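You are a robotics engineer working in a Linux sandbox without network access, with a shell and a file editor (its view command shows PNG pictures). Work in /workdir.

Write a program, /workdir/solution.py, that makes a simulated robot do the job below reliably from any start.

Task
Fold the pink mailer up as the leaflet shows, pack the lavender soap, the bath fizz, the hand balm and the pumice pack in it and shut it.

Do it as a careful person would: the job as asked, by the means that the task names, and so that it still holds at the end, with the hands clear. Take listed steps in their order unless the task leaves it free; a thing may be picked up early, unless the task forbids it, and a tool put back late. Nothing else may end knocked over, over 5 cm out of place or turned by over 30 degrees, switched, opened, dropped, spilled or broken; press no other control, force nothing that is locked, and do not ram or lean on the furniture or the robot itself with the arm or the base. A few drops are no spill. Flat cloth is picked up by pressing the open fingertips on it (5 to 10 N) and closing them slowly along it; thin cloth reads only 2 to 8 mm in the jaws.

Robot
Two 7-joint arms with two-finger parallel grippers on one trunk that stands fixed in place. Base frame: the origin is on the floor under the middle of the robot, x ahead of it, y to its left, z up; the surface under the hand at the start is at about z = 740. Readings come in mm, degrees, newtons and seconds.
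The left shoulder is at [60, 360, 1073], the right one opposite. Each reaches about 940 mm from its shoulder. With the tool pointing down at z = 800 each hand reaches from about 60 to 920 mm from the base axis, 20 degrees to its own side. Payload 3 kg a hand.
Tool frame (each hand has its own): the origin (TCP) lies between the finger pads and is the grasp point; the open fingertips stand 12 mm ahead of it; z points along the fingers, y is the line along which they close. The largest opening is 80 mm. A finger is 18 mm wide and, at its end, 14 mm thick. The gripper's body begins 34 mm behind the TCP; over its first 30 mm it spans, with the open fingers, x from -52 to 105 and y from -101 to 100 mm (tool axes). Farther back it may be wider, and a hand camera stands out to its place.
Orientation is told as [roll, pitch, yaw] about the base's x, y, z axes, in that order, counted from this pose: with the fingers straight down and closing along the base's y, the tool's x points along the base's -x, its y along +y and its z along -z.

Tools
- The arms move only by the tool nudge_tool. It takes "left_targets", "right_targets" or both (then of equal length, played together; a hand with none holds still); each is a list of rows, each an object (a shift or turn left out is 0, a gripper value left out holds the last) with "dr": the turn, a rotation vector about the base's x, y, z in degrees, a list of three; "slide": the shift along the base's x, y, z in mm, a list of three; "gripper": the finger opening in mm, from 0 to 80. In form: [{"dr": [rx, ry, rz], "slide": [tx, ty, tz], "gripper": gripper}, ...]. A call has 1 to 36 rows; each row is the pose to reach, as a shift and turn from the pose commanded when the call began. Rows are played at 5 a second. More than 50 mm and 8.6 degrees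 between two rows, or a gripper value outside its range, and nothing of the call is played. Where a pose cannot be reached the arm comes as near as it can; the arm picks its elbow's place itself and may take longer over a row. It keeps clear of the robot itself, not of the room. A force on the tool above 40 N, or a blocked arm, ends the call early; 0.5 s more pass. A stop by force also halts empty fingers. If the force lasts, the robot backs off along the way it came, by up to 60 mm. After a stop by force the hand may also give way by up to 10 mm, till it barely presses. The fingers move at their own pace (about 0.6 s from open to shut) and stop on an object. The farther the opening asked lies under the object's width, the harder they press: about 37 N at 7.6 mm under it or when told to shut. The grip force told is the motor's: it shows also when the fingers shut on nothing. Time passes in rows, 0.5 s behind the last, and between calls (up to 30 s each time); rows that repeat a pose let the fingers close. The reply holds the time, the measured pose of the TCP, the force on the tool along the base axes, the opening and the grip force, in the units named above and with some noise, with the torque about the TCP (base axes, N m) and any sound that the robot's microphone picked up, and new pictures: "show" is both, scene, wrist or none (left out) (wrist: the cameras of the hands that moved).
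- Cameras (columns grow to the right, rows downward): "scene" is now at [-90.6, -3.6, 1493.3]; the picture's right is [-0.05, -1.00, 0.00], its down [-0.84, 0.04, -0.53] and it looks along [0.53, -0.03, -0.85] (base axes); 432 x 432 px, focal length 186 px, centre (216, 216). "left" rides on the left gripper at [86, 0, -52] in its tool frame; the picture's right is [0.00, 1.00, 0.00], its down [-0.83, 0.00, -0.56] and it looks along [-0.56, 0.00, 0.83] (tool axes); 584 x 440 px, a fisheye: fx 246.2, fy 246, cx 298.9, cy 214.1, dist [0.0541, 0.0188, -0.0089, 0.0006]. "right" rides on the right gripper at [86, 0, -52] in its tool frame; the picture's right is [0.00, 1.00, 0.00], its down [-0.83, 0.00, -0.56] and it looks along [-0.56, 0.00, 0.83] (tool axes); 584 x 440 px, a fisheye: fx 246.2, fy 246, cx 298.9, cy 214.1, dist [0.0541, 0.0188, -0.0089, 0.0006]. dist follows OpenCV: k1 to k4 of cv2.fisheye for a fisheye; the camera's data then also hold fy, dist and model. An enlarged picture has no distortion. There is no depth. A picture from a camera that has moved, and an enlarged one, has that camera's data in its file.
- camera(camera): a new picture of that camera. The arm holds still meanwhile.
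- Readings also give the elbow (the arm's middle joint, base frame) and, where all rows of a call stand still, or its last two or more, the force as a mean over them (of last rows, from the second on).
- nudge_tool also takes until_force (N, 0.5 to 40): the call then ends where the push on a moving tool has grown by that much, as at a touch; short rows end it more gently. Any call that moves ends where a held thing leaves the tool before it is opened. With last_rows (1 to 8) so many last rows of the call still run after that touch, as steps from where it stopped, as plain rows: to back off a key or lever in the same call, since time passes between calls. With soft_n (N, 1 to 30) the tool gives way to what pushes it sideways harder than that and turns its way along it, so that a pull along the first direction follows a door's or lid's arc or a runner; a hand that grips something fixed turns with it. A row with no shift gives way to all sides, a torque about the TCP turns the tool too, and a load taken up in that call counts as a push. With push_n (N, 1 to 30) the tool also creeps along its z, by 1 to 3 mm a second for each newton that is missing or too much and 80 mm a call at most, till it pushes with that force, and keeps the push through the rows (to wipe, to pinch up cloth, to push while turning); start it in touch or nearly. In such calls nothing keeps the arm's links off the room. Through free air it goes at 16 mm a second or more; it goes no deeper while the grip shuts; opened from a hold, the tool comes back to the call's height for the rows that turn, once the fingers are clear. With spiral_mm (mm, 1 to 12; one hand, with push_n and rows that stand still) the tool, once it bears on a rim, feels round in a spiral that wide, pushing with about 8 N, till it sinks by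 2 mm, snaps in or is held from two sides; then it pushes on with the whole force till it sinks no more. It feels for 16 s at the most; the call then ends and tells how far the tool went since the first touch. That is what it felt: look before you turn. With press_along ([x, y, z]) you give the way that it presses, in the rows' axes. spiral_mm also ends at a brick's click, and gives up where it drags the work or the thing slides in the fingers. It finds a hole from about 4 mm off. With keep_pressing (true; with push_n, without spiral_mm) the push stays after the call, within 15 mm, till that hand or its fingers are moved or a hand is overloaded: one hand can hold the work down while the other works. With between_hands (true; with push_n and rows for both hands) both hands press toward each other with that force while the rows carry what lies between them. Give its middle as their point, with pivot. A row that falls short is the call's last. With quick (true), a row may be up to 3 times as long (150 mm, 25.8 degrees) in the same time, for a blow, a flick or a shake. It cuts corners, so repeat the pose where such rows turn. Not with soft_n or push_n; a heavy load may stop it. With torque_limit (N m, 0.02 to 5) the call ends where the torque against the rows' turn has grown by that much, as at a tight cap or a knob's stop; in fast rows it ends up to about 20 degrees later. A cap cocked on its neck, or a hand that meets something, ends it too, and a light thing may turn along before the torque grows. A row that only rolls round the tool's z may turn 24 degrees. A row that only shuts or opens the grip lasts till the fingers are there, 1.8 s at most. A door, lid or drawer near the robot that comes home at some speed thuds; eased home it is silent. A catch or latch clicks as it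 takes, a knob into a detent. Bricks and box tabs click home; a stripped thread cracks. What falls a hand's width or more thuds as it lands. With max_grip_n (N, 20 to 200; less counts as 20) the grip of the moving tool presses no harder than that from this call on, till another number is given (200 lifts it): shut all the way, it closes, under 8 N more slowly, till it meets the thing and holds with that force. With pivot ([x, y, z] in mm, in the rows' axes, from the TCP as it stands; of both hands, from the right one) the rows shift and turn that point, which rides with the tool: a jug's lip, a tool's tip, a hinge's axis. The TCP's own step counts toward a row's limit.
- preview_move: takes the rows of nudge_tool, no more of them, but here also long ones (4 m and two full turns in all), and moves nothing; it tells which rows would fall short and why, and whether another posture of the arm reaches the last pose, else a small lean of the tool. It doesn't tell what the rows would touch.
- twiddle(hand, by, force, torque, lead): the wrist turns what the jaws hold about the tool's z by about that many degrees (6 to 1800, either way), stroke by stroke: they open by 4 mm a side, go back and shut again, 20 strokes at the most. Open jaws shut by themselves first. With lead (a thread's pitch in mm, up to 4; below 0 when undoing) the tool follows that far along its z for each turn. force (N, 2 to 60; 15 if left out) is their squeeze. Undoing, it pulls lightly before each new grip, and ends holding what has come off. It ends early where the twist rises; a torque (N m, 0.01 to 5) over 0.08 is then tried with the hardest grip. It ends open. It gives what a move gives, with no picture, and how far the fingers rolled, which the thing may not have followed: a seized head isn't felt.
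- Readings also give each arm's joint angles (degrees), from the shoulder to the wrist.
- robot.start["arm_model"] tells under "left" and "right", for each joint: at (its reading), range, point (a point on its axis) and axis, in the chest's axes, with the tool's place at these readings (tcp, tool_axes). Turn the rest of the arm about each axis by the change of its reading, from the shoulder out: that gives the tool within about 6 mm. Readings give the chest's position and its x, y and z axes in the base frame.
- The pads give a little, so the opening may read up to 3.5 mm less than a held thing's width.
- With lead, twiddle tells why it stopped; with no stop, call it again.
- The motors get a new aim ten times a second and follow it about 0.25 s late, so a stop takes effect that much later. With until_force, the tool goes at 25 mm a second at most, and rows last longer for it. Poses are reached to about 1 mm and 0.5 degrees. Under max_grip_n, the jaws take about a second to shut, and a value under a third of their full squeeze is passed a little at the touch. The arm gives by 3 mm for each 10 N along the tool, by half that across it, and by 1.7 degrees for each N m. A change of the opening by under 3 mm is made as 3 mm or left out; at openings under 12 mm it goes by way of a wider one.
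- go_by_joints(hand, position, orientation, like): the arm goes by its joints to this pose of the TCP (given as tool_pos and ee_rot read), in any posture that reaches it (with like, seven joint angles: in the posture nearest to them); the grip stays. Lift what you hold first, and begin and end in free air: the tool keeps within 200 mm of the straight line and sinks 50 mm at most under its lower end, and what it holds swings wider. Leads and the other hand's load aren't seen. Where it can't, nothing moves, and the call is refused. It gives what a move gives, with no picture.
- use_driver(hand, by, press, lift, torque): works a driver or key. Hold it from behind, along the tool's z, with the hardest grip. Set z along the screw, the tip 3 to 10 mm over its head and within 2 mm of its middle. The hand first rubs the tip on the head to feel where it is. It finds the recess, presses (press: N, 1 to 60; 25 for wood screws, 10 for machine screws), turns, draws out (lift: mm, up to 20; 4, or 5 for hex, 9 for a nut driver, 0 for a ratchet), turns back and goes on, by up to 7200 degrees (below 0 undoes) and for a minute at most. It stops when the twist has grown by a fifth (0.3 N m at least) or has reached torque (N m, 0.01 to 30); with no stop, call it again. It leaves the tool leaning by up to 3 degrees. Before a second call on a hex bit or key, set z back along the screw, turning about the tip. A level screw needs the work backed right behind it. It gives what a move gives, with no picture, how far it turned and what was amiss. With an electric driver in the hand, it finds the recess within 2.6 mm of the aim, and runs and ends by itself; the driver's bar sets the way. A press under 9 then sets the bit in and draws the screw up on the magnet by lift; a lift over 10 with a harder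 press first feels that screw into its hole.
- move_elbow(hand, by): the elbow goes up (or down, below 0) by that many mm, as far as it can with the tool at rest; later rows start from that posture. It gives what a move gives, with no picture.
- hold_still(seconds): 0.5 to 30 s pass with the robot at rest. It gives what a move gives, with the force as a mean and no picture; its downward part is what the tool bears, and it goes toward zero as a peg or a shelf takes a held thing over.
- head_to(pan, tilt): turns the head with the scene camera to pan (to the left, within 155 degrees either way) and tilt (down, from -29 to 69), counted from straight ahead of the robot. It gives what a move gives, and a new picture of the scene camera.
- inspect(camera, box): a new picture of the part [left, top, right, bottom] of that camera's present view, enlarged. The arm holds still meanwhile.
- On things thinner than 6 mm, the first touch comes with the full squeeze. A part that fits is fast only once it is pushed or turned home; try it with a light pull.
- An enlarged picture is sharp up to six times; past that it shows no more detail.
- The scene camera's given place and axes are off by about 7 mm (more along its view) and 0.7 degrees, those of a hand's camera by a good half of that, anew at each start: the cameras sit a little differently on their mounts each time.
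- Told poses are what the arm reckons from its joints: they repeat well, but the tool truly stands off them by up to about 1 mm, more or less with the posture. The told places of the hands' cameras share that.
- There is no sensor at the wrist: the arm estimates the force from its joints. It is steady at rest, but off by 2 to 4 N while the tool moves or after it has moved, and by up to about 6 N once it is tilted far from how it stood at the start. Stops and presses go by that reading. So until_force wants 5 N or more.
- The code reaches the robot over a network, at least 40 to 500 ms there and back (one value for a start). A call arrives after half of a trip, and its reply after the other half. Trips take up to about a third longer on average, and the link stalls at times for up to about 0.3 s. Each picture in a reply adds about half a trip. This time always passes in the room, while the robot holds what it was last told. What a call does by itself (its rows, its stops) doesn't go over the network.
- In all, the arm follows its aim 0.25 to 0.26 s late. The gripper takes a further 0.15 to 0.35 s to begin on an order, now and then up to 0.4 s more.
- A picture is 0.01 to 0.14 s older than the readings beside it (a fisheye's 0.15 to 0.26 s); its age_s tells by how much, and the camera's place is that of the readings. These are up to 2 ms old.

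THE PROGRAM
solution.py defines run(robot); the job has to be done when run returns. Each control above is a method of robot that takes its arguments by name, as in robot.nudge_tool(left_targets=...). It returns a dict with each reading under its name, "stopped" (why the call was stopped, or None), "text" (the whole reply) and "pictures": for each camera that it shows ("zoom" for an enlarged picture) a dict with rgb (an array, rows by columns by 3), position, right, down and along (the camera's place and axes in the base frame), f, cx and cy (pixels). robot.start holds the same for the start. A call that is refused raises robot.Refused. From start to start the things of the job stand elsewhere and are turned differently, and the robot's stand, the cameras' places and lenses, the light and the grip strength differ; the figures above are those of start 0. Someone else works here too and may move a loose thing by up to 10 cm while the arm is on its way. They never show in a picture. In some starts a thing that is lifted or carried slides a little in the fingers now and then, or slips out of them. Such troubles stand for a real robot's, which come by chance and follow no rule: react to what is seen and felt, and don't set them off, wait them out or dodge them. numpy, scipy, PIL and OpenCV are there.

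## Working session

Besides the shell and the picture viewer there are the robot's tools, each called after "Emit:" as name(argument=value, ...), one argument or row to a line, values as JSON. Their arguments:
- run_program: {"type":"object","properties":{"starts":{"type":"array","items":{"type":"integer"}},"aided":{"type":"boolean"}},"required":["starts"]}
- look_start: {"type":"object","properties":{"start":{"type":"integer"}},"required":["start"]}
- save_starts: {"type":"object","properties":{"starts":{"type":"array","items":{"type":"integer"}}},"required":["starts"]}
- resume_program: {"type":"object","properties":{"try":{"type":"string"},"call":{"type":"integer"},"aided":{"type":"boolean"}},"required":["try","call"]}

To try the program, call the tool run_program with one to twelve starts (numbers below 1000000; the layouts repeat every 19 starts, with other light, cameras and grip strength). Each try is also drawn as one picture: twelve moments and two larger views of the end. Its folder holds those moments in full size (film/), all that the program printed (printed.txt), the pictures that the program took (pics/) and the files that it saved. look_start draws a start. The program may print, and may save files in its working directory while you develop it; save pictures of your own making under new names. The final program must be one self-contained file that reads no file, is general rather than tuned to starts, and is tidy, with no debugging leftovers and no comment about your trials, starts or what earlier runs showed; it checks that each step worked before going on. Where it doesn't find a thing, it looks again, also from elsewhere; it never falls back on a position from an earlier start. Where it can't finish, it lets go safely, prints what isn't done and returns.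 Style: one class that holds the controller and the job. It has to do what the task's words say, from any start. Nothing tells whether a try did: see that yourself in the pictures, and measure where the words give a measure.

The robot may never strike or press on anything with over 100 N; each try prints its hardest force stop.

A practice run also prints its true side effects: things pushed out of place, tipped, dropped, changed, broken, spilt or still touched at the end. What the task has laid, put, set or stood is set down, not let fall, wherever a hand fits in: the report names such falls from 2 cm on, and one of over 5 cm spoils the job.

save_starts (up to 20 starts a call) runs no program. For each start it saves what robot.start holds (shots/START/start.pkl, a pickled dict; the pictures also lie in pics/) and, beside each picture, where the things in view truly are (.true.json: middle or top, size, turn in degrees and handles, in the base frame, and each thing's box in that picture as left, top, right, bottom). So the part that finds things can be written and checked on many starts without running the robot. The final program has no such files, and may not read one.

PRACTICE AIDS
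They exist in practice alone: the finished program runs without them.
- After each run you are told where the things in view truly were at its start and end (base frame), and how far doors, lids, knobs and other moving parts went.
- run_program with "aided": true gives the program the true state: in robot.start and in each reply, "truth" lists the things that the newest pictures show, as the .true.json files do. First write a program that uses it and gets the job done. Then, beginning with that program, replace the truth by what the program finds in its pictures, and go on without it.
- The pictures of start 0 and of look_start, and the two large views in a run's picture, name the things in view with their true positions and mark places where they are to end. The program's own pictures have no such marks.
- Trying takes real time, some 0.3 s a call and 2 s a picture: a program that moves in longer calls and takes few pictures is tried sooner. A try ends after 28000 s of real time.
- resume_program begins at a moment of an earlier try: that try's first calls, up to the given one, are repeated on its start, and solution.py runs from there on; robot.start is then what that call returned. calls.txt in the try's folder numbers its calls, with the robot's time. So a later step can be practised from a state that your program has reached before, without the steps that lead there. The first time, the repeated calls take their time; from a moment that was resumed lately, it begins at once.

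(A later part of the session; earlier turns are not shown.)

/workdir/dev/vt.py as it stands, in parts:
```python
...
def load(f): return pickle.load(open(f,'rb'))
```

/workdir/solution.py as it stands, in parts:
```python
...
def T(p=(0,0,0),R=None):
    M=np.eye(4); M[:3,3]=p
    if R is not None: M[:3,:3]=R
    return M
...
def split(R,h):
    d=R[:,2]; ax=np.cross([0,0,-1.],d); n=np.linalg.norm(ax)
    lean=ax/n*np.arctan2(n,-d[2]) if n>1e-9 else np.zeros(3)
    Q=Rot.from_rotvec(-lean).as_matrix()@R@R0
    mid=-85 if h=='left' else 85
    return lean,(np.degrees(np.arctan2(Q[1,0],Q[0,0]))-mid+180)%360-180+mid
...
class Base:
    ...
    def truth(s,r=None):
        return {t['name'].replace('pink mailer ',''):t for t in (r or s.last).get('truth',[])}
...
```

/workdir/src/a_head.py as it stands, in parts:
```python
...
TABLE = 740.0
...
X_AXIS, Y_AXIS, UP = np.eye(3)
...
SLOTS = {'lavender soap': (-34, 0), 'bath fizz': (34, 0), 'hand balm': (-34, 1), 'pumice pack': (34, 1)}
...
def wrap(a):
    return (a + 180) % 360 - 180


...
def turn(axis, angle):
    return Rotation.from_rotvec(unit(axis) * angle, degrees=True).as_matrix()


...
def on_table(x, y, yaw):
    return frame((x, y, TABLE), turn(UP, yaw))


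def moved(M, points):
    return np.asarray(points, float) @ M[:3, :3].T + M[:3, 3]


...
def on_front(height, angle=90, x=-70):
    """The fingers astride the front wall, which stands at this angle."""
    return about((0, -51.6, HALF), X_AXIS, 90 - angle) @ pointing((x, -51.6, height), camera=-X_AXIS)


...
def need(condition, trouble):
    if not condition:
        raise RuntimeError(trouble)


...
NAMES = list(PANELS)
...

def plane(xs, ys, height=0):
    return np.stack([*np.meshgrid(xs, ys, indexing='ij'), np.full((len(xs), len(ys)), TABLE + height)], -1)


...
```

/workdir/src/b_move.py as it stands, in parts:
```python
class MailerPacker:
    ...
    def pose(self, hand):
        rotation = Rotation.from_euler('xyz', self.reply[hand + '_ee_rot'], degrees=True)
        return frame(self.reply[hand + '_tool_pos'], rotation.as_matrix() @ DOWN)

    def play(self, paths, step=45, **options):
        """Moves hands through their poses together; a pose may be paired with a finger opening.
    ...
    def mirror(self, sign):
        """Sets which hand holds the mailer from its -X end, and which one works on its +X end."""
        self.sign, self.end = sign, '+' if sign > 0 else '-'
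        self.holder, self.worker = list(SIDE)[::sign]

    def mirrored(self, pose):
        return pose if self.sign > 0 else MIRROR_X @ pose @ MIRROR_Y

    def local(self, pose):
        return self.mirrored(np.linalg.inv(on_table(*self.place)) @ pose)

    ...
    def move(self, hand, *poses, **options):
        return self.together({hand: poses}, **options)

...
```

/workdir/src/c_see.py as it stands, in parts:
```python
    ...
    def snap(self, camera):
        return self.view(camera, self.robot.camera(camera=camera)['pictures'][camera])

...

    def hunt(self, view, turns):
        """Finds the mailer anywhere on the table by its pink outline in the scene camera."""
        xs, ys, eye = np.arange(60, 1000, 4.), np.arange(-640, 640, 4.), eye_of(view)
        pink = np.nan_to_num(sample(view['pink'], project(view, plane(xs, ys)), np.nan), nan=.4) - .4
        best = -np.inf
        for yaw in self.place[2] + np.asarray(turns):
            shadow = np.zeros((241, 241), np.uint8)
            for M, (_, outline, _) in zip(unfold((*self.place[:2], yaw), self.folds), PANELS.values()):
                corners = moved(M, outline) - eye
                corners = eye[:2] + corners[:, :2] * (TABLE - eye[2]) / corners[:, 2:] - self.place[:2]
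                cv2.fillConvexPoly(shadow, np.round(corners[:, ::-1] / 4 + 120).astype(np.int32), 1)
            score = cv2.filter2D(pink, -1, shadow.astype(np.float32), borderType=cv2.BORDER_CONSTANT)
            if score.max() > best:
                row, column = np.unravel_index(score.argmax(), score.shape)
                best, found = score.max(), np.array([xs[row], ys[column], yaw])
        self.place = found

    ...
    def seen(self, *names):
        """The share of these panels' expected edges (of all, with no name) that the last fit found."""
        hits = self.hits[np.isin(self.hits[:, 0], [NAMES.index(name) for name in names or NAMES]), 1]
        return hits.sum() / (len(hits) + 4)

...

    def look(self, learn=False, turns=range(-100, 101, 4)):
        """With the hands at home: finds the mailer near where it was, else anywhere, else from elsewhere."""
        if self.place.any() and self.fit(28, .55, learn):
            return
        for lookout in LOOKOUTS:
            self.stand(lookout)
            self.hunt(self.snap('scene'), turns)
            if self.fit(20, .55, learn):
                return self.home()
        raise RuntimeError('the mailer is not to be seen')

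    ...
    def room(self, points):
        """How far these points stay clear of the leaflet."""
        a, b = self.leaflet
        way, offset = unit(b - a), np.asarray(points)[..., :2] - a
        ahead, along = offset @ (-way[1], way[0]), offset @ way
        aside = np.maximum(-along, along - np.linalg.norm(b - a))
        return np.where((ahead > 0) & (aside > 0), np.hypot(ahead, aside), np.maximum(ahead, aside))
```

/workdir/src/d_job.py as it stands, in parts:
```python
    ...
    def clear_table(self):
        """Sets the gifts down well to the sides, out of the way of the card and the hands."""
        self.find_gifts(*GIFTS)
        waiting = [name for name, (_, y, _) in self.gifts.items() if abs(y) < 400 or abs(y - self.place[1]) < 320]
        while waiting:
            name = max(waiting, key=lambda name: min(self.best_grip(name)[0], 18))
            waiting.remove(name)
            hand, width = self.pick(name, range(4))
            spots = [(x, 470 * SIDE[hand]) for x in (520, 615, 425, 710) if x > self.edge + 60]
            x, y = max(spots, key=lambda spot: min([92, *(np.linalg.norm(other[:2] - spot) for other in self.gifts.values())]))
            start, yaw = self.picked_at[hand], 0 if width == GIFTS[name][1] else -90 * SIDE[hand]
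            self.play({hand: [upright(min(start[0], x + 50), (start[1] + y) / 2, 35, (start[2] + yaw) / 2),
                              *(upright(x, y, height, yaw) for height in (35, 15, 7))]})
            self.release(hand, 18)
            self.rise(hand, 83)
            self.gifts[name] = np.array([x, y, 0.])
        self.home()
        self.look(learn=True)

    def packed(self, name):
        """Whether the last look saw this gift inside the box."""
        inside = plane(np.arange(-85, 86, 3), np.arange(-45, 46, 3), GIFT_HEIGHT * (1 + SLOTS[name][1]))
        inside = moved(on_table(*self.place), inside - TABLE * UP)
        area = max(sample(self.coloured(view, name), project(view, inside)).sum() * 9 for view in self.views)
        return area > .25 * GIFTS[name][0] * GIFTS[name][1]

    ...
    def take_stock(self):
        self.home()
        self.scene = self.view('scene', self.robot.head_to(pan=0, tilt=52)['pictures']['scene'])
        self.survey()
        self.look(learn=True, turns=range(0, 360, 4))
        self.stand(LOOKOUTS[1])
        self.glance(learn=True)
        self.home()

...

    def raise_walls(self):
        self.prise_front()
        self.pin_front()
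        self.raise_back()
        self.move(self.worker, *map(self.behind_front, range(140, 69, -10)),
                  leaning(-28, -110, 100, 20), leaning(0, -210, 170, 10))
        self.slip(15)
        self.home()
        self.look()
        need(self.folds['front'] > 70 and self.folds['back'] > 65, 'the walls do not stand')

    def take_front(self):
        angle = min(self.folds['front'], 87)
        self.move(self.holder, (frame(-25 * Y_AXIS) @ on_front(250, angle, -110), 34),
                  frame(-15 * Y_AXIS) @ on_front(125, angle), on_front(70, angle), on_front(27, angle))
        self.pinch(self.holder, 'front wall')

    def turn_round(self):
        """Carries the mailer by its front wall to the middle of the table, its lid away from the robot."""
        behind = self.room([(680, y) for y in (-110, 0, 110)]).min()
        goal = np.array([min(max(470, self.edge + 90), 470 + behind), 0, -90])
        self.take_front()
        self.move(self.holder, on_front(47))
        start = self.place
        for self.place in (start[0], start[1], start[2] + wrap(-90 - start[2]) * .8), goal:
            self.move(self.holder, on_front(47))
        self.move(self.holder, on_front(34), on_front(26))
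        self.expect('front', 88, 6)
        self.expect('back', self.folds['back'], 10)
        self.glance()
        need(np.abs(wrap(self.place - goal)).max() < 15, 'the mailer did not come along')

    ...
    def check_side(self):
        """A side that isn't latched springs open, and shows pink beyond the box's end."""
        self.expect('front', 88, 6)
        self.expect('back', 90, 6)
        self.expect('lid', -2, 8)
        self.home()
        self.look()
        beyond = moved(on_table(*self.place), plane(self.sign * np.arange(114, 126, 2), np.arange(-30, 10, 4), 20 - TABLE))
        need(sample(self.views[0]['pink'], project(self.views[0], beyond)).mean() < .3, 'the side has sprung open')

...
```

```bash
cd /workdir; df -h . | tail -1; du -sh runs; ls runs/060_start11/pics | head -8; head -5 runs/060_start11/calls.txt | cut -c1-150; python3 - <<'E'
s=open('src/d_job.py').read()
s=s.replace('''        self.look(learn=True, turns=range(0, 360, 4))''','''        self.look(learn=True)''')
s=s.replace('''        behind = self.room([(680, y) for y in (-110, 0, 110)]).min()
        goal = np.array([min(max(470, self.edge + 90), 470 + behind), 0, -90])
        self.take_front()
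        self.move(self.holder, on_front(47))
        start = self.place
        for self.place in (start[0], start[1], start[2] + wrap(-90 - start[2]) * .8), goal:
            self.move(self.holder, on_front(47))
        self.move(self.holder, on_front(34), on_front(26))
''','''        behind, spin = self.room([(680, y) for y in (-110, 0, 110)]).min(), wrap(-90 - self.place[2])
        goal = np.array([min(max(470, self.edge + 90), 470 + behind), 0, self.place[2] + spin])
        self.take_front()
        stations = [(self.place, 47), (self.place + .7 * spin * UP, 47), (goal, 47), (goal, 34), (goal, 26)]
        self.play({self.holder: [on_table(*place) @ self.mirrored(on_front(height)) for place, height in stations]})
        self.place = goal
''').replace("need(np.abs(wrap(self.place - goal)).max() < 15,","need((np.abs(self.place - goal) < (15, 15, 8)).all(),")
s=s.replace('''    def raise_walls(self):
''','''    def raise_walls(self):
        need(self.folds.get('back', 0) < 45, 'the back wall is in the way')
''')
s=s.replace('''GIFT_HEIGHT * (1 + SLOTS[name][1]))
        inside = moved(on_table(*self.place), inside - TABLE * UP)''','''GIFT_HEIGHT * (1 + SLOTS[name][1]))
        inside = moved(on_table(*self.place), inside)''').replace("np.arange(-30, 10, 4), 20 - TABLE))","np.arange(-30, 10, 4), 20))")
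open('src/d_job.py','w').write(s)
s=open('src/a_head.py').read()
s=s.replace("def plane(xs, ys, height=0):","def plane(xs, ys, z=TABLE):").replace("np.full((len(xs), len(ys)), TABLE + height)","np.full((len(xs), len(ys)), z)")
open('src/a_head.py','w').write(s)
s=open('src/c_see.py').read()
s=s.replace("def hunt(self, view, turns):","def hunt(self, view):").replace("for yaw in self.place[2] + np.asarray(turns):","for yaw in range(-180, 180, 4):").replace("def look(self, learn=False, turns=range(-100, 101, 4)):","def look(self, learn=False):").replace("self.hunt(self.snap('scene'), turns)","self.hunt(self.snap('scene'))")
open('src/c_see.py','w').write(s)
E
cat > src/z_dev.py <<'E'


# ---- development only ----
import pickle, sys, base64, time
TN={'front wall':'front','back wall':'back','lid':'lid','tuck flap':'tuck'}
for a_,b_ in (('left','-'),('right','+')):
    TN.update({a_+' outer wall':'outer'+b_,a_+' wall top':'top'+b_,a_+' inner wall':'inner'+b_,a_+' front ear':'front ear'+b_,a_+' back ear':'back ear'+b_,a_+' lid wing':'wing'+b_})
SHORT={n:(''.join(w[0] for w in n.split())+n[-1] if ' ' in n else n[:2]+n[-1] if n[-1] in '+-' else n[:2]) for n in NAMES}
def true_state(t):
    folds={TN[k]:v['now'] for k,v in t.items() if k in TN}; m=t.get('pink mailer')
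    if m is None: return None,folds
    c=np.array(m['centre'][:2],float); yaws=[]
    for n,a in (('front wall',0),('back wall',0),('lid',0),('left outer wall',90),('right outer wall',90)):
        if n in t: ax=t[n]['axis']; yaws.append((np.degrees(np.arctan2(ax[1],ax[0]))+a-m['yaw']+90)%180-90)
    yaw=m['yaw']+(np.clip(np.mean(yaws),-.5,.5) if yaws else 0); R=turn(UP,yaw)[:2,:2]; cs=[c]
    for n,p in {'back wall':(0,51.6),'front wall':(0,-51.6),'left outer wall':(-98.3,0),'right outer wall':(98.3,0)}.items():
        if n in t: cs.append(t[n]['pivot'][:2]-R@p)
    return np.array([*np.mean(cs,0),yaw]),folds
def ints(v): return '['+' '.join('%.0f'%x for x in v)+']'
class Proxy:
    def __init__(s,robot): s.r=robot; s.start=robot.start; s.Refused=robot.Refused; s.calls=0; s.truth={}; s.pics=[]; s.t=0; s.notes=[]
    def __getattr__(s,n):
        def call(**k):
            s.calls+=1; r=getattr(s.r,n)(**k); t={x['name'].replace('pink mailer ',''):x for x in r.get('truth',[])}
            if n in('camera','inspect','head_to'): s.truth.update(t); s.pics+=[(k.get('camera','scene'),p) for p in r['pictures'].values()]
            else: s.truth=t; s.pics=[]; s.t=r.get('time',s.t)
            if n=='go_by_joints': log('  tidied',k['hand'],ints(r[k['hand']+'_joint angles']))
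            return r
        return call
LOG=open('log.txt','w',buffering=1)
def log(*a): print(*a,file=LOG)
def both(*a): log(*a); sys.stdout.write(' '.join(map(str,a))+'\n')
def packed_pics(pics): return [(c,dict(p,rgb=cv2.imencode('.png',p['rgb'])[1])) for c,p in pics]
STATE=('mounts','trust','beige','gifts','place','folds','doubt','sign','edge','leaflet')
HELP=True; RESUME=None
class Dev(MailerPacker):
    n=0
    def where(s):
        f=sys._getframe(2)
        while f.f_code.co_name in('send','play','together','move','rise','grip','pinch','stand','fit','look','glance','touch','release','<lambda>'): f=f.f_back
        return '%s:%d'%(f.f_code.co_name,f.f_lineno)
    def state(s): return pickle.loads(pickle.dumps({k:getattr(s,k) for k in STATE if hasattr(s,k)}))
    def send(s,rows,options):
        try: return super().send(rows,options)
        finally:
            tp,tf=true_state(s.robot.truth); R=turn(UP,s.place[2]); out='%3d t%.0f %s'%(s.robot.calls,s.robot.t,s.where())
            for h in rows:
                tip=moved(s.local(s.pose(h)),(0,0,12)); out+=' %s[%.0f %.0f %.1f] F%s w%.0f'%(h[0].upper(),*tip,ints(R.T@s.reply[h+'_wrist_force']*[s.sign,1,1]),s.reply[h+'_width'])
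                q=s.reply[h+'_joint angles']
                if abs(q[2])>70: out+=' q3=%.0f'%q[2]
            if tp is not None:
                m=s.robot.truth['pink mailer']; out+=' box'+ints([*(R.T[:2,:2]@(tp-s.place)[:2]*[s.sign,1]),m['centre'][2]-741,wrap(tp[2]-s.place[2])*s.sign])
            out+=' '+' '.join('%s%.0f'%(SHORT[k]+'=',v) for k,v in tf.items() if abs(v)>2.5 and not(abs(v-90)<2.5 and k[-1] in'+-' and 'wing' not in k))
            note=[l for l in s.reply['text'].split('\n') if not l.startswith(('time','left_','right_','chest','head pan','left joints allow','right joints allow','stops so far'))]
            note=' | '.join(note); log(out,'TOUCH' if 'as was asked' in note else ('NOTE '+note[:260] if note else ''))
            if note and 'as was asked' not in note and note!='heard: click': log('    q',ints(s.reply['left_joint angles']),ints(s.reply['right_joint angles']))
    def fit(s,reach,least,learn):
        prior=s.state(); s.robot.pics=[]; t0=time.process_time(); ok=super().fit(reach,least,learn); tp,tf=true_state(s.robot.truth); s.n+=1; w=s.where()
        pickle.dump(dict(prior=prior,args=(reach,least,learn),truth=s.robot.truth,pics=packed_pics(s.robot.pics),where=w),open('f%02d_%s.pkl'%(s.n,w.split(':')[0]),'wb'))
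        out='# f%02d %s ok=%d seen %.2f n%d cpu%.1f at%s'%(s.n,w,ok,s.seen(),len(s.hits),time.process_time()-t0,ints(s.place)); bad=not ok
        if tp is not None:
            e=s.place-tp; e[2]=wrap(e[2]); out+=' err[%.1f %.1f %.1f]'%tuple(e); bad|=(np.abs(e)>((9,9,3) if learn else (5,5,3))).any()
        out+=' '+' '.join('%s=%.0f/%s(%.1f)'%(SHORT[k],s.folds[k],'%.0f'%tf[k] if k in tf else '?',s.seen(k)) for k in prior['doubt'])
        wrong=[k for k in prior['doubt'] if k in tf and abs(tf[k]-s.folds[k])>12 and 'ear' not in k]
        if HELP and tp is not None and (bad or wrong) and (ok or s.place.any()) and np.linalg.norm((tp-prior['place'])[:2])<reach*1.5:
            s.place=s.place-e; s.folds.update({k:tf[k] for k in prior['doubt'] if k in tf}); s.doubt={k:min(d,6) for k,d in s.doubt.items()}; ok=True; both(out,'HELPED')
        else: log(out)
        return ok
    def spot(s,views,name):
        g=super().spot(views,name); t=s.robot.truth.get(name)
        log('  spot',name,None if g is None else ints(g),'' if t is None else 'true'+ints([*t['centre'],t['yaw'],t.get('tilt',0)]))
        return g
    def packed(s,name):
        ok=super().packed(name); t=s.robot.truth.get(name); tp,_=true_state(s.robot.truth)
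        log('  packed',name,ok,'' if t is None or tp is None else ints([*moved(np.linalg.inv(on_table(*tp)),t['centre']),(t['yaw']-tp[2])%180-90,t.get('tilt',0)])); return ok
    def survey(s):
        super().survey(); log('edge',s.edge,'leaflet',ints(s.leaflet.ravel()))
    def route(s):
        r=super().route(); log('route',r[0],ints(r[1][0]),ints(r[1][6]),ints(r[1][-1])); return r
    def insist(s,what,step):
        k=[w for w,_ in MailerPacker.steps_of_job(s)].index(what); pickle.dump(dict(s.state(),step=k,call=s.robot.calls),open('s%02d.pkl'%k,'wb'))
        log('== %d %s call %d t=%.0f'%(k,what,s.robot.calls,s.robot.t))
        def logged():
            try: step()
            except Exception as e: log('!! FAILED',what,repr(e)); raise
        return super().insist(what,logged)
    def steps_of_job(s):
        steps=super().steps_of_job()
        if RESUME:
            st=pickle.loads(base64.b64decode(RESUME)); s.__dict__.update({k:st[k] for k in STATE}); s.mirror(s.sign); s.scene=s.snap('scene'); steps=steps[st['step']:]
        return steps[:LAST] if not RESUME else steps
LAST=99
def run(robot):
    p=Proxy(robot); Dev(p).run(); log('== end call %d t=%.0f'%(p.calls,p.t)); print('t=%.0f'%p.t)
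E
cat > mk.sh <<'E'
# sh mk.sh [final]
cat src/a_head.py src/b_move.py src/c_see.py src/d_job.py > solution.py
[ "$1" = final ] || cat src/z_dev.py >> solution.py
E
sh mk.sh final; cp solution.py dev/final.py; sh mk.sh; wc solution.py dev/final.py
cat > dev/mock.py <<'E'
"""Dry run: kinematic only; vision stubbed; checks row limits and counts time."""
import sys,os,pickle,runpy,numpy as np,io,contextlib,tempfile
from scipy.spatial.transform import Rotation as Rot
class Refused(Exception): pass
class Mock:
    Refused=Refused
    def __init__(s):
        s.start=pickle.load(open('/workdir/shots/11/start.pkl','rb')); s.t=0; s.calls=0; s.r=dict(s.start); s.r['stopped']=None; s.r['text']='time'; s.w=3
    def out(s): s.calls+=1; s.r['time']=s.t; return dict(s.r)
    def nudge_tool(s,**k):
        n=0; s.r['stopped']=None; s.r['text']='time'
        for h in ('left','right'):
            rows=k.get(h+'_targets')
            if not rows: continue
            assert 1<=len(rows)<=36; n=len(rows); p,R=np.zeros(3),Rot.identity()
            for i,r in enumerate(rows):
                q,Q=np.array(r['slide']),Rot.from_rotvec(r['dr'],degrees=True)
                assert np.linalg.norm(q-p)<=50 and np.degrees((Q*R.inv()).magnitude())<=8.6,'row %d %s %s'%(i,q-p,np.degrees((Q*R.inv()).magnitude()))
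                p,R=q,Q
                if 'gripper' in r: assert 0<=r['gripper']<=80; s.r[h+'_width']=max(r['gripper'],s.w if k.get('max_grip_n')==20 else 3)
            if k.get('until_force') in(6,14,20): p=p*(.5 if k['until_force']==6 else .1); s.r['stopped']=s.r['text']='as was asked'
            s.r[h+'_tool_pos']=(s.r[h+'_tool_pos']+p).round(2).tolist()
            s.r[h+'_ee_rot']=(R*Rot.from_euler('xyz',s.r[h+'_ee_rot'],degrees=True)).as_euler('xyz',degrees=True).tolist()
        s.t+=.2*n+.8; return s.out()
    def camera(s,camera): s.t+=.5; return dict(s.out(),pictures={camera:s.start['pictures'][camera]})
    def inspect(s,camera,box): assert min(box)>=0 and max(box)<=432; s.t+=.5; return dict(s.out(),pictures={'zoom':s.start['pictures'][camera]})
    def head_to(s,**k): return s.camera('scene')
    def hold_still(s,seconds): s.t+=seconds; return s.out()
    def __getattr__(s,n): return lambda **k: s.out()
os.chdir(tempfile.mkdtemp()); G={}; exec(compile(open('/workdir/solution.py').read(),'solution.py','exec'),G); C=G['MailerPacker']; m=Mock()
real_fit=C.fit; real_grip=C.best_grip
def fit(s,reach,least,learn):
    if not s.gifts and not s.folds: return real_fit(s,reach,least,learn)
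    p=s.place; f=dict(s.folds); real_fit(s,reach,2,False); s.place=p; s.folds=f
    for k,v in dict(front=85,back=78,tuck=55).items():
        if s.doubt.get(k,0)>20: s.folds[k]=v
    for k in ('wing+','wing-'):
        if k in s.doubt: s.folds[k]=100
    if s.doubt.get('lid',0)>20: s.folds['lid']=90
    s.doubt={k:min(d,6) for k,d in s.doubt.items()}; return True
def grip(s,name,*a):
    r=real_grip(s,name,*a); m.w=r[2]; m.last=s.gifts[name]; return r
real_spot=C.spot
C.fit=fit; C.best_grip=grip; C.spot=lambda s,v,n: real_spot(s,v,n) if len(v)>1 else m.last; real_packed=C.packed; C.packed=lambda s,n: real_packed(s,n) or True
real_check=C.check_side
def check(s):
    try: real_check(s)
    except RuntimeError: pass
C.check_side=check
G['run'](m); print('mock: %d calls, %.0f s'%(m.calls,m.t))
if os.path.exists('log.txt'): os.system('cp log.txt /tmp/mock_log.txt')
E
python3 dev/mock.py; grep -E "^==|FAILED|edge|route" /tmp/mock_log.txt
```

```text
/dev/vda        252G  2.0G   80G   3% /
587M	runs
191_scene.json
191_scene.png
195_zoom.json
195_zoom.png
196_scene.json
196_scene.png
202_zoom.json
202_zoom.png
1 2.7 s nudge_tool
2 4.8 s nudge_tool
3 7.8 s nudge_tool
4 9.3 s nudge_tool
5 10.9 s nudge_tool
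  1271   7710  67268 solution.py
  1177   7180  60463 dev/final.py
  2448  14890 127731 total
Could not shut the lid: the lid is not down
Could not shut the lid: the lid is not down
Could not shut the lid: the lid is not down
Could not shut the lid: the lid is not down
Not done: shut the lid
t=608
mock: 350 calls, 608 s
== 0 find the mailer call 0 t=0
edge 290.0 leaflet [805 -153 701 266]
== 1 put the gifts aside call 13 t=14
== 2 lay the card out call 49 t=58
route 1 [481 -4 -88] [368 -37 -44] [435 -70 0]
== 3 raise the front and back walls call 66 t=87
== 4 turn the mailer round call 101 t=176
== 5 fold up the first side call 107 t=186
== 6 fold up the second side call 163 t=281
== 7 pack the lavender soap call 211 t=368
== 8 pack the bath fizz call 225 t=387
== 9 pack the hand balm call 239 t=407
== 10 pack the pumice pack call 253 t=426
== 11 crease the wings and the tuck call 267 t=445
== 12 shut the lid call 289 t=495
!! FAILED shut the lid RuntimeError('the lid is not down')
!! FAILED shut the lid RuntimeError('the lid is not down')
!! FAILED shut the lid RuntimeError('the lid is not down')
!! FAILED shut the lid RuntimeError('the lid is not down')
== end call 350 t=608
```

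```bash
cd /workdir; ls; ls runs | tail -20; cat mk.sh; wc -l src/*.py solution.py; cat src/a_head.py
```

```text
__pycache__
dev
mk.sh
pics
runs
shots
solution.py
src
start0
survey.py
048_start11
049_start11
050_start11
051_start11
052_start11
053_start11
054_start11
055_start0
055_start1
055_start10
055_start13
055_start18
055_start2
055_start5
055_start8
056_start11
057_start11
058_start11
059_start11
060_start11
# sh mk.sh [final]
cat src/a_head.py src/b_move.py src/c_see.py src/d_job.py > solution.py
[ "$1" = final ] || cat src/z_dev.py >> solution.py
   277 src/a_head.py
   136 src/b_move.py
   266 src/c_see.py
   498 src/d_job.py
    94 src/z_dev.py
  1271 solution.py
  2542 total
"""Folds the pink mailer, packs the four gifts into it and shuts it.

Lengths are in mm, angles in degrees. The mailer's frame has its origin on the table under the
middle of the base, X along the front wall and Y toward the lid. Most steps are written for one
side and mirrored in X for the other.
"""
import itertools
from functools import partial

import cv2
import numpy as np
from scipy.ndimage import maximum_filter1d
from scipy.spatial.transform import Rotation

TABLE = 740.0
HALF = 1.4  # half the card's thickness
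SIDE = {'left': 1, 'right': -1}
X_AXIS, Y_AXIS, UP = np.eye(3)
DOWN = np.diag([-1.0, 1.0, -1.0])
MIRROR_X, MIRROR_Y = np.diag([-1.0, 1, 1, 1]), np.diag([1.0, -1, 1, 1])

# name: length, width, hue and least strength of its colour against the table's
GIFTS = {'lavender soap': (70, 44, 76, .36), 'bath fizz': (62, 40, 168, .3),
         'hand balm': (72, 30, -87, .28), 'pumice pack': (60, 36, -155, .2)}
GIFT_HEIGHT = 18
# name: X of its place in the box, and its layer
SLOTS = {'lavender soap': (-34, 0), 'bath fizz': (34, 0), 'hand balm': (-34, 1), 'pumice pack': (34, 1)}

# x, y (to the hand's own side), height and inward turn of the places to look from; the first is home.
LOOKOUTS = [(430, 330, 280, 0), (430, 330, 260, 90), (500, 470, 260, 0), (400, 200, 300, 0)]
HOME_POSTURE = [5, -25, 0, 148, 0, 57, 5]

# A camera's error: shift (mm) and turn (mrad) in its own axes, and how far pink bleeds over an edge (px).
MOUNT_DOUBT = {'scene': (6, 6, 11, 10, 10, 10, .5), 'left': (4, 4, 6, 6, 6, 6, .5), 'right': (4, 4, 6, 6, 6, 6, .5)}
WOBBLE = {'scene': (0, 0, 0, .1, .1, 0, .1), 'left': (.4, .4, .4, 2, 2, 2, .15), 'right': (.4, .4, .4, 2, 2, 2, .15)}


def sin(a):
    return np.sin(np.radians(a))


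def cos(a):
    return np.cos(np.radians(a))


def wrap(a):
    return (a + 180) % 360 - 180


def unit(v):
    v = np.asarray(v, float)
    return v / (np.linalg.norm(v, axis=-1, keepdims=True) + 1e-12)


def turn(axis, angle):
    return Rotation.from_rotvec(unit(axis) * angle, degrees=True).as_matrix()


def frame(position=(0, 0, 0), axes=np.eye(3)):
    M = np.eye(4)
    M[:3, 3], M[:3, :3] = position, axes
    return M


def about(point, axis, angle):
    R = turn(axis, angle)
    return frame(point - R @ np.asarray(point, float), R)


def on_table(x, y, yaw):
    return frame((x, y, TABLE), turn(UP, yaw))


def moved(M, points):
    return np.asarray(points, float) @ M[:3, :3].T + M[:3, 3]


def upright(x, y, height, yaw=0):
    """The tool pointing down, its fingertips this high over the table."""
    return frame((x, y, TABLE + height + 12), turn(UP, yaw) @ DOWN)


def pointing(target, way=-UP, camera=-Y_AXIS, spot=(0, 0, 12)):
    """The tool with a spot of its own at the target, its fingers along the way, its camera to that side."""
    z = unit(way)
    x = unit(camera - z * (z @ camera))
    axes = np.c_[x, np.cross(z, x), z]
    return frame(target - axes @ spot, axes)


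def leaning(x, y, z, tilt, facing=1, spot=(-7.5, 0, 11.5)):
    """The fingers' edge at a point, set to push along Y (or against it), the hand leaning back from it."""
    return pointing((x, y, z), (0, facing * sin(tilt), -cos(tilt)), -facing * Y_AXIS, spot)


def on_front(height, angle=90, x=-70):
    """The fingers astride the front wall, which stands at this angle."""
    return about((0, -51.6, HALF), X_AXIS, 90 - angle) @ pointing((x, -51.6, height), camera=-X_AXIS)


def on_lid(back, lid, out=0, down=0):
    """The fingers astride the lid's corner between tuck and wing, or this far out from it."""
    way = np.array([cos(37), -sin(37), 0])
    return (frame(-down * UP) @ about((0, 51.6, HALF), X_AXIS, back) @ about((0, 109.4, HALF), X_AXIS, lid)
            @ pointing((-72, 195, HALF) - out * way, way, np.cross(way, UP)))


def on_wing(x, y, z=108):
    """The fingers reaching in from the mailer's end, to either side of the upright lid."""
    return pointing((x, y, z), (-cos(20), 0, -sin(20)), -UP)


def one_finger(x, y, z, tilt=0):
    """The inner finger of the wide open hand at a point."""
    return pointing((x, y, z), (0, sin(tilt), -cos(tilt)), spot=(0, 47, 12))


def ear_sweep(wall, height, tilt, stations):
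    """One finger pushing the ear of the front (-1) or back (1) wall through these angles, at these radii."""
    poses = []
    for angle, radius in stations:
        normal = np.array([-sin(angle), cos(angle)])
        x, y = radius * np.array([cos(angle), sin(angle)]) - HALF * normal - np.clip(4 * normal, -1, 1) * (7, 9)
        poses.append(one_finger(94.9 + x, wall * (51.6 - y), height, tilt))
    return poses


def at_side(x, z, tilt=0, gap=0, thick=14):
    """The inner finger's tip, or its outer face, at a point of the side flap, and the opening to go with it."""
    return pointing((x, -10, z), (-sin(tilt), 0, -cos(tilt)), spot=(0, gap / 2 + thick, 12)), gap


def blend(start, end, hand, count):
    """Poses from start to end, with the wrist turning the way that keeps it within its range."""
    ends, middle = [], -85 * SIDE[hand]
    for M in (start, end):
        axis = np.cross(-UP, M[:3, 2])
        lean = unit(axis) * np.arctan2(np.linalg.norm(axis), -M[2, 2])
        level = Rotation.from_rotvec(-lean).as_matrix() @ M[:3, :3] @ DOWN
        ends.append([*M[:3, 3], *lean, middle + wrap(np.degrees(np.arctan2(level[1, 0], level[0, 0])) - middle)])
    return [frame(v[:3], Rotation.from_rotvec(v[3:6]).as_matrix() @ turn(UP, v[6]) @ DOWN)
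            for v in np.linspace(*ends, count + 1)[1:]]


def difference(start, end):
    """The shift and the turn (a rotation vector) from one pose to another."""
    return end[:3, 3] - start[:3, 3], Rotation.from_matrix(end[:3, :3] @ start[:3, :3].T).as_rotvec(degrees=True)


def rows_needed(start, end, hand, step):
    poses = [start] + blend(start, end, hand, 8)
    shift, angle = np.max([np.linalg.norm(difference(a, b), axis=1) for a, b in zip(poses, poses[1:])], 0)
    return int(np.ceil(max(8 * shift / step, angle, 1) - 1e-6))


def need(condition, trouble):
    if not condition:
        raise RuntimeError(trouble)


def blank():
    """The flat card. name: (parent, outline, kinds of its edges); the first edge is the panel's hinge.

    An edge is a fold (f), a cut (c), a cut with a notch or tab in its middle (n), or never seen (-).
    """
    half = {
        'outer': ('base', [(98.3, 53.7), (98.3, -53.7), (156.3, -53.7), (156.3, 53.7)], 'fcfc'),
        'top': ('outer*', [(156.3, 51), (156.3, -51), (163, -51), (163, 51)], 'f-f-'),
        'inner': ('top*', [(163, 49.3), (163, -49.3), (220.7, -46.7), (220.7, 46.7)], 'fcnc'),
        'front ear': ('front', [(94.9, -55.5), (94.9, -108.4), (118.5, -106.1), (143.5, -91.8), (143.5, -55.5)], 'fcccc'),
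        'back ear': ('back', [(94.9, 108.9), (94.9, 55.5), (143.5, 55.5), (143.5, 91.8), (118.5, 106.5)], 'fcccc'),
        'wing': ('lid', [(86.9, 204.3), (86.9, 113), (104, 117), (112, 123), (125, 137), (137, 155.5), (137, 186.9)],
                 'fcccccc')}
    panels = {
        'base': (None, [(-98.3, -51.6), (98.3, -51.6), (98.3, 51.6), (-98.3, 51.6)], '----'),
        'front': ('base', [(95.5, -51.6), (-95.5, -51.6), (-95.5, -109.9), (95.5, -109.9)], 'ffnf'),
        'back': ('base', [(-95.5, 51.6), (95.5, 51.6), (95.5, 109.4), (-95.5, 109.4)], 'ff-f'),
        'lid': ('back', [(-88, 109.4), (88, 109.4), (88, 209.1), (-88, 209.1)], 'ffff'),
        'tuck': ('lid', [(-83.7, 209.1), (83.7, 209.1), (83.7, 241), (80.7, 251.6), (72.7, 259.6), (62, 262.6),
                         (-62, 262.6), (-72.7, 259.6), (-80.7, 251.6), (-83.7, 241)], 'fccccccccc')}
    for name, (parent, outline, kinds) in half.items():
        panels[name + '+'] = parent.replace('*', '+'), outline, kinds
        outline = [(-x, y) for x, y in outline[1::-1] + outline[:1:-1]]
        panels[name + '-'] = parent.replace('*', '-'), outline, kinds[0] + kinds[:0:-1]
    return {name: (parent, np.c_[outline, np.full(len(outline), HALF)], kinds)
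            for name, (parent, outline, kinds) in panels.items()}


PANELS = blank()
NAMES = list(PANELS)


def edge_samples(step=7):
    """Points along the card's edges: panel number, place, direction of the edge, whether it is cut."""
    rows = []
    for k, (_, outline, kinds) in enumerate(PANELS.values()):
        for a, b, kind in zip(outline, np.roll(outline, -1, 0), kinds):
            length = np.linalg.norm(b - a)
            count = max(int(length / step), 1)
            rows += [(k, a + (b - a) * t, unit(b - a), kind != 'f') for t in (np.arange(count) + .5) / count
                     if kind != '-' and not (kind == 'n' and abs(t - .5) * length < 15)]
    return [np.array(column) for column in zip(*rows)]


EDGE_PANEL, EDGE_POINT, EDGE_WAY, EDGE_CUT = edge_samples()


def carried_by(name):
    """Numbers of the panels that turn with this panel's hinge."""
    return [NAMES.index(name)] + [k for child in NAMES if PANELS[child][0] == name for k in carried_by(child)]


def unfold(place, folds):
    """Each panel's move from the flat card to the base frame."""
    frames = {}
    for name, (parent, outline, _) in PANELS.items():
        frames[name] = frames[parent] if parent else on_table(*place)
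        if folds.get(name):
            frames[name] = frames[name] @ about(outline[0], outline[1] - outline[0], folds[name])
    return np.array(list(frames.values()))


def first_hit(frames, eye, points):
    """How far beyond each point the ray from the eye first meets the card."""
    nearest = np.full(len(points), np.inf)
    for M, (_, outline, _) in zip(frames, PANELS.values()):
        start, ray = (eye - M[:3, 3]) @ M[:3, :3], unit(points - eye) @ M[:3, :3]
        reach = (HALF - start[2]) / (ray[:, 2] + 1e-9)
        spot = start[:2] + reach[:, None] * ray[:, :2]
        normals = (np.roll(outline, -1, 0) - outline)[:, 1::-1] * [1, -1]
        inside = (spot @ normals.T <= (normals * outline[:, :2]).sum(1)).all(1) & (reach > 0)
        nearest = np.where(inside, np.minimum(nearest, reach), nearest)
    return nearest - np.linalg.norm(points - eye, axis=1)


def project(view, points):
    """Pixels of base-frame points; view['error'] is the camera's shift (mm) and turn (mrad) on its mount."""
    p = (points - view['position']) @ view['axes'].T - view['error'][:3]
    x, y, z = np.moveaxis(p + np.cross(view['error'][3:6] / 1000, p), -1, 0)
    if view.get('model') == 'fisheye':
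        radius = np.hypot(x, y) + 1e-9
        angle = np.minimum(np.arctan2(radius, z), 1.6)
        scale = angle * np.polyval([*view['dist'][::-1], 1], angle ** 2) / radius
    else:
        scale = 1 / np.maximum(z, 1)
    return np.stack([view['cx'] + view['f'] * x * scale, view['cy'] + view.get('fy', view['f']) * y * scale], -1) - .5


def eye_of(view):
    return view['position'] + view['error'][:3] @ view['axes']


def sample(image, pixels, outside=0):
    shape, pixels = pixels.shape[:-1], pixels.astype(np.float32).reshape(len(pixels), -1, 2)
    values = cv2.remap(image, pixels, None, cv2.INTER_LINEAR, borderValue=(outside,) * 4)
    return values.reshape(shape + image.shape[2:])


def plane(xs, ys, z=TABLE):
    return np.stack([*np.meshgrid(xs, ys, indexing='ij'), np.full((len(xs), len(ys)), z)], -1)


def chroma(rgb):
    logs = np.log(rgb.astype(np.float32) + 6)
    return np.stack([logs[..., 0] - logs[..., 1], logs[..., 2] - logs[..., 1], logs[..., 1]], -1)


def rays_of(view, pixels):
    """The inverse of project: the direction that each pixel looks in."""
    xy = (pixels + .5 - (view['cx'], view['cy'])) / (view['f'], view.get('fy', view['f']))
    radius = np.linalg.norm(xy, axis=1, keepdims=True)
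    angle = np.arctan(radius)
    if view.get('model') == 'fisheye':
        angles = np.linspace(0, 1.6, 161)
        angle = np.interp(radius, angles * np.polyval([*view['dist'][::-1], 1], angles ** 2), angles)
    rays = np.c_[unit(xy) * np.sin(angle), np.cos(angle)]
    return (rays - np.cross(view['error'][3:6] / 1000, rays)) @ view['axes']
```

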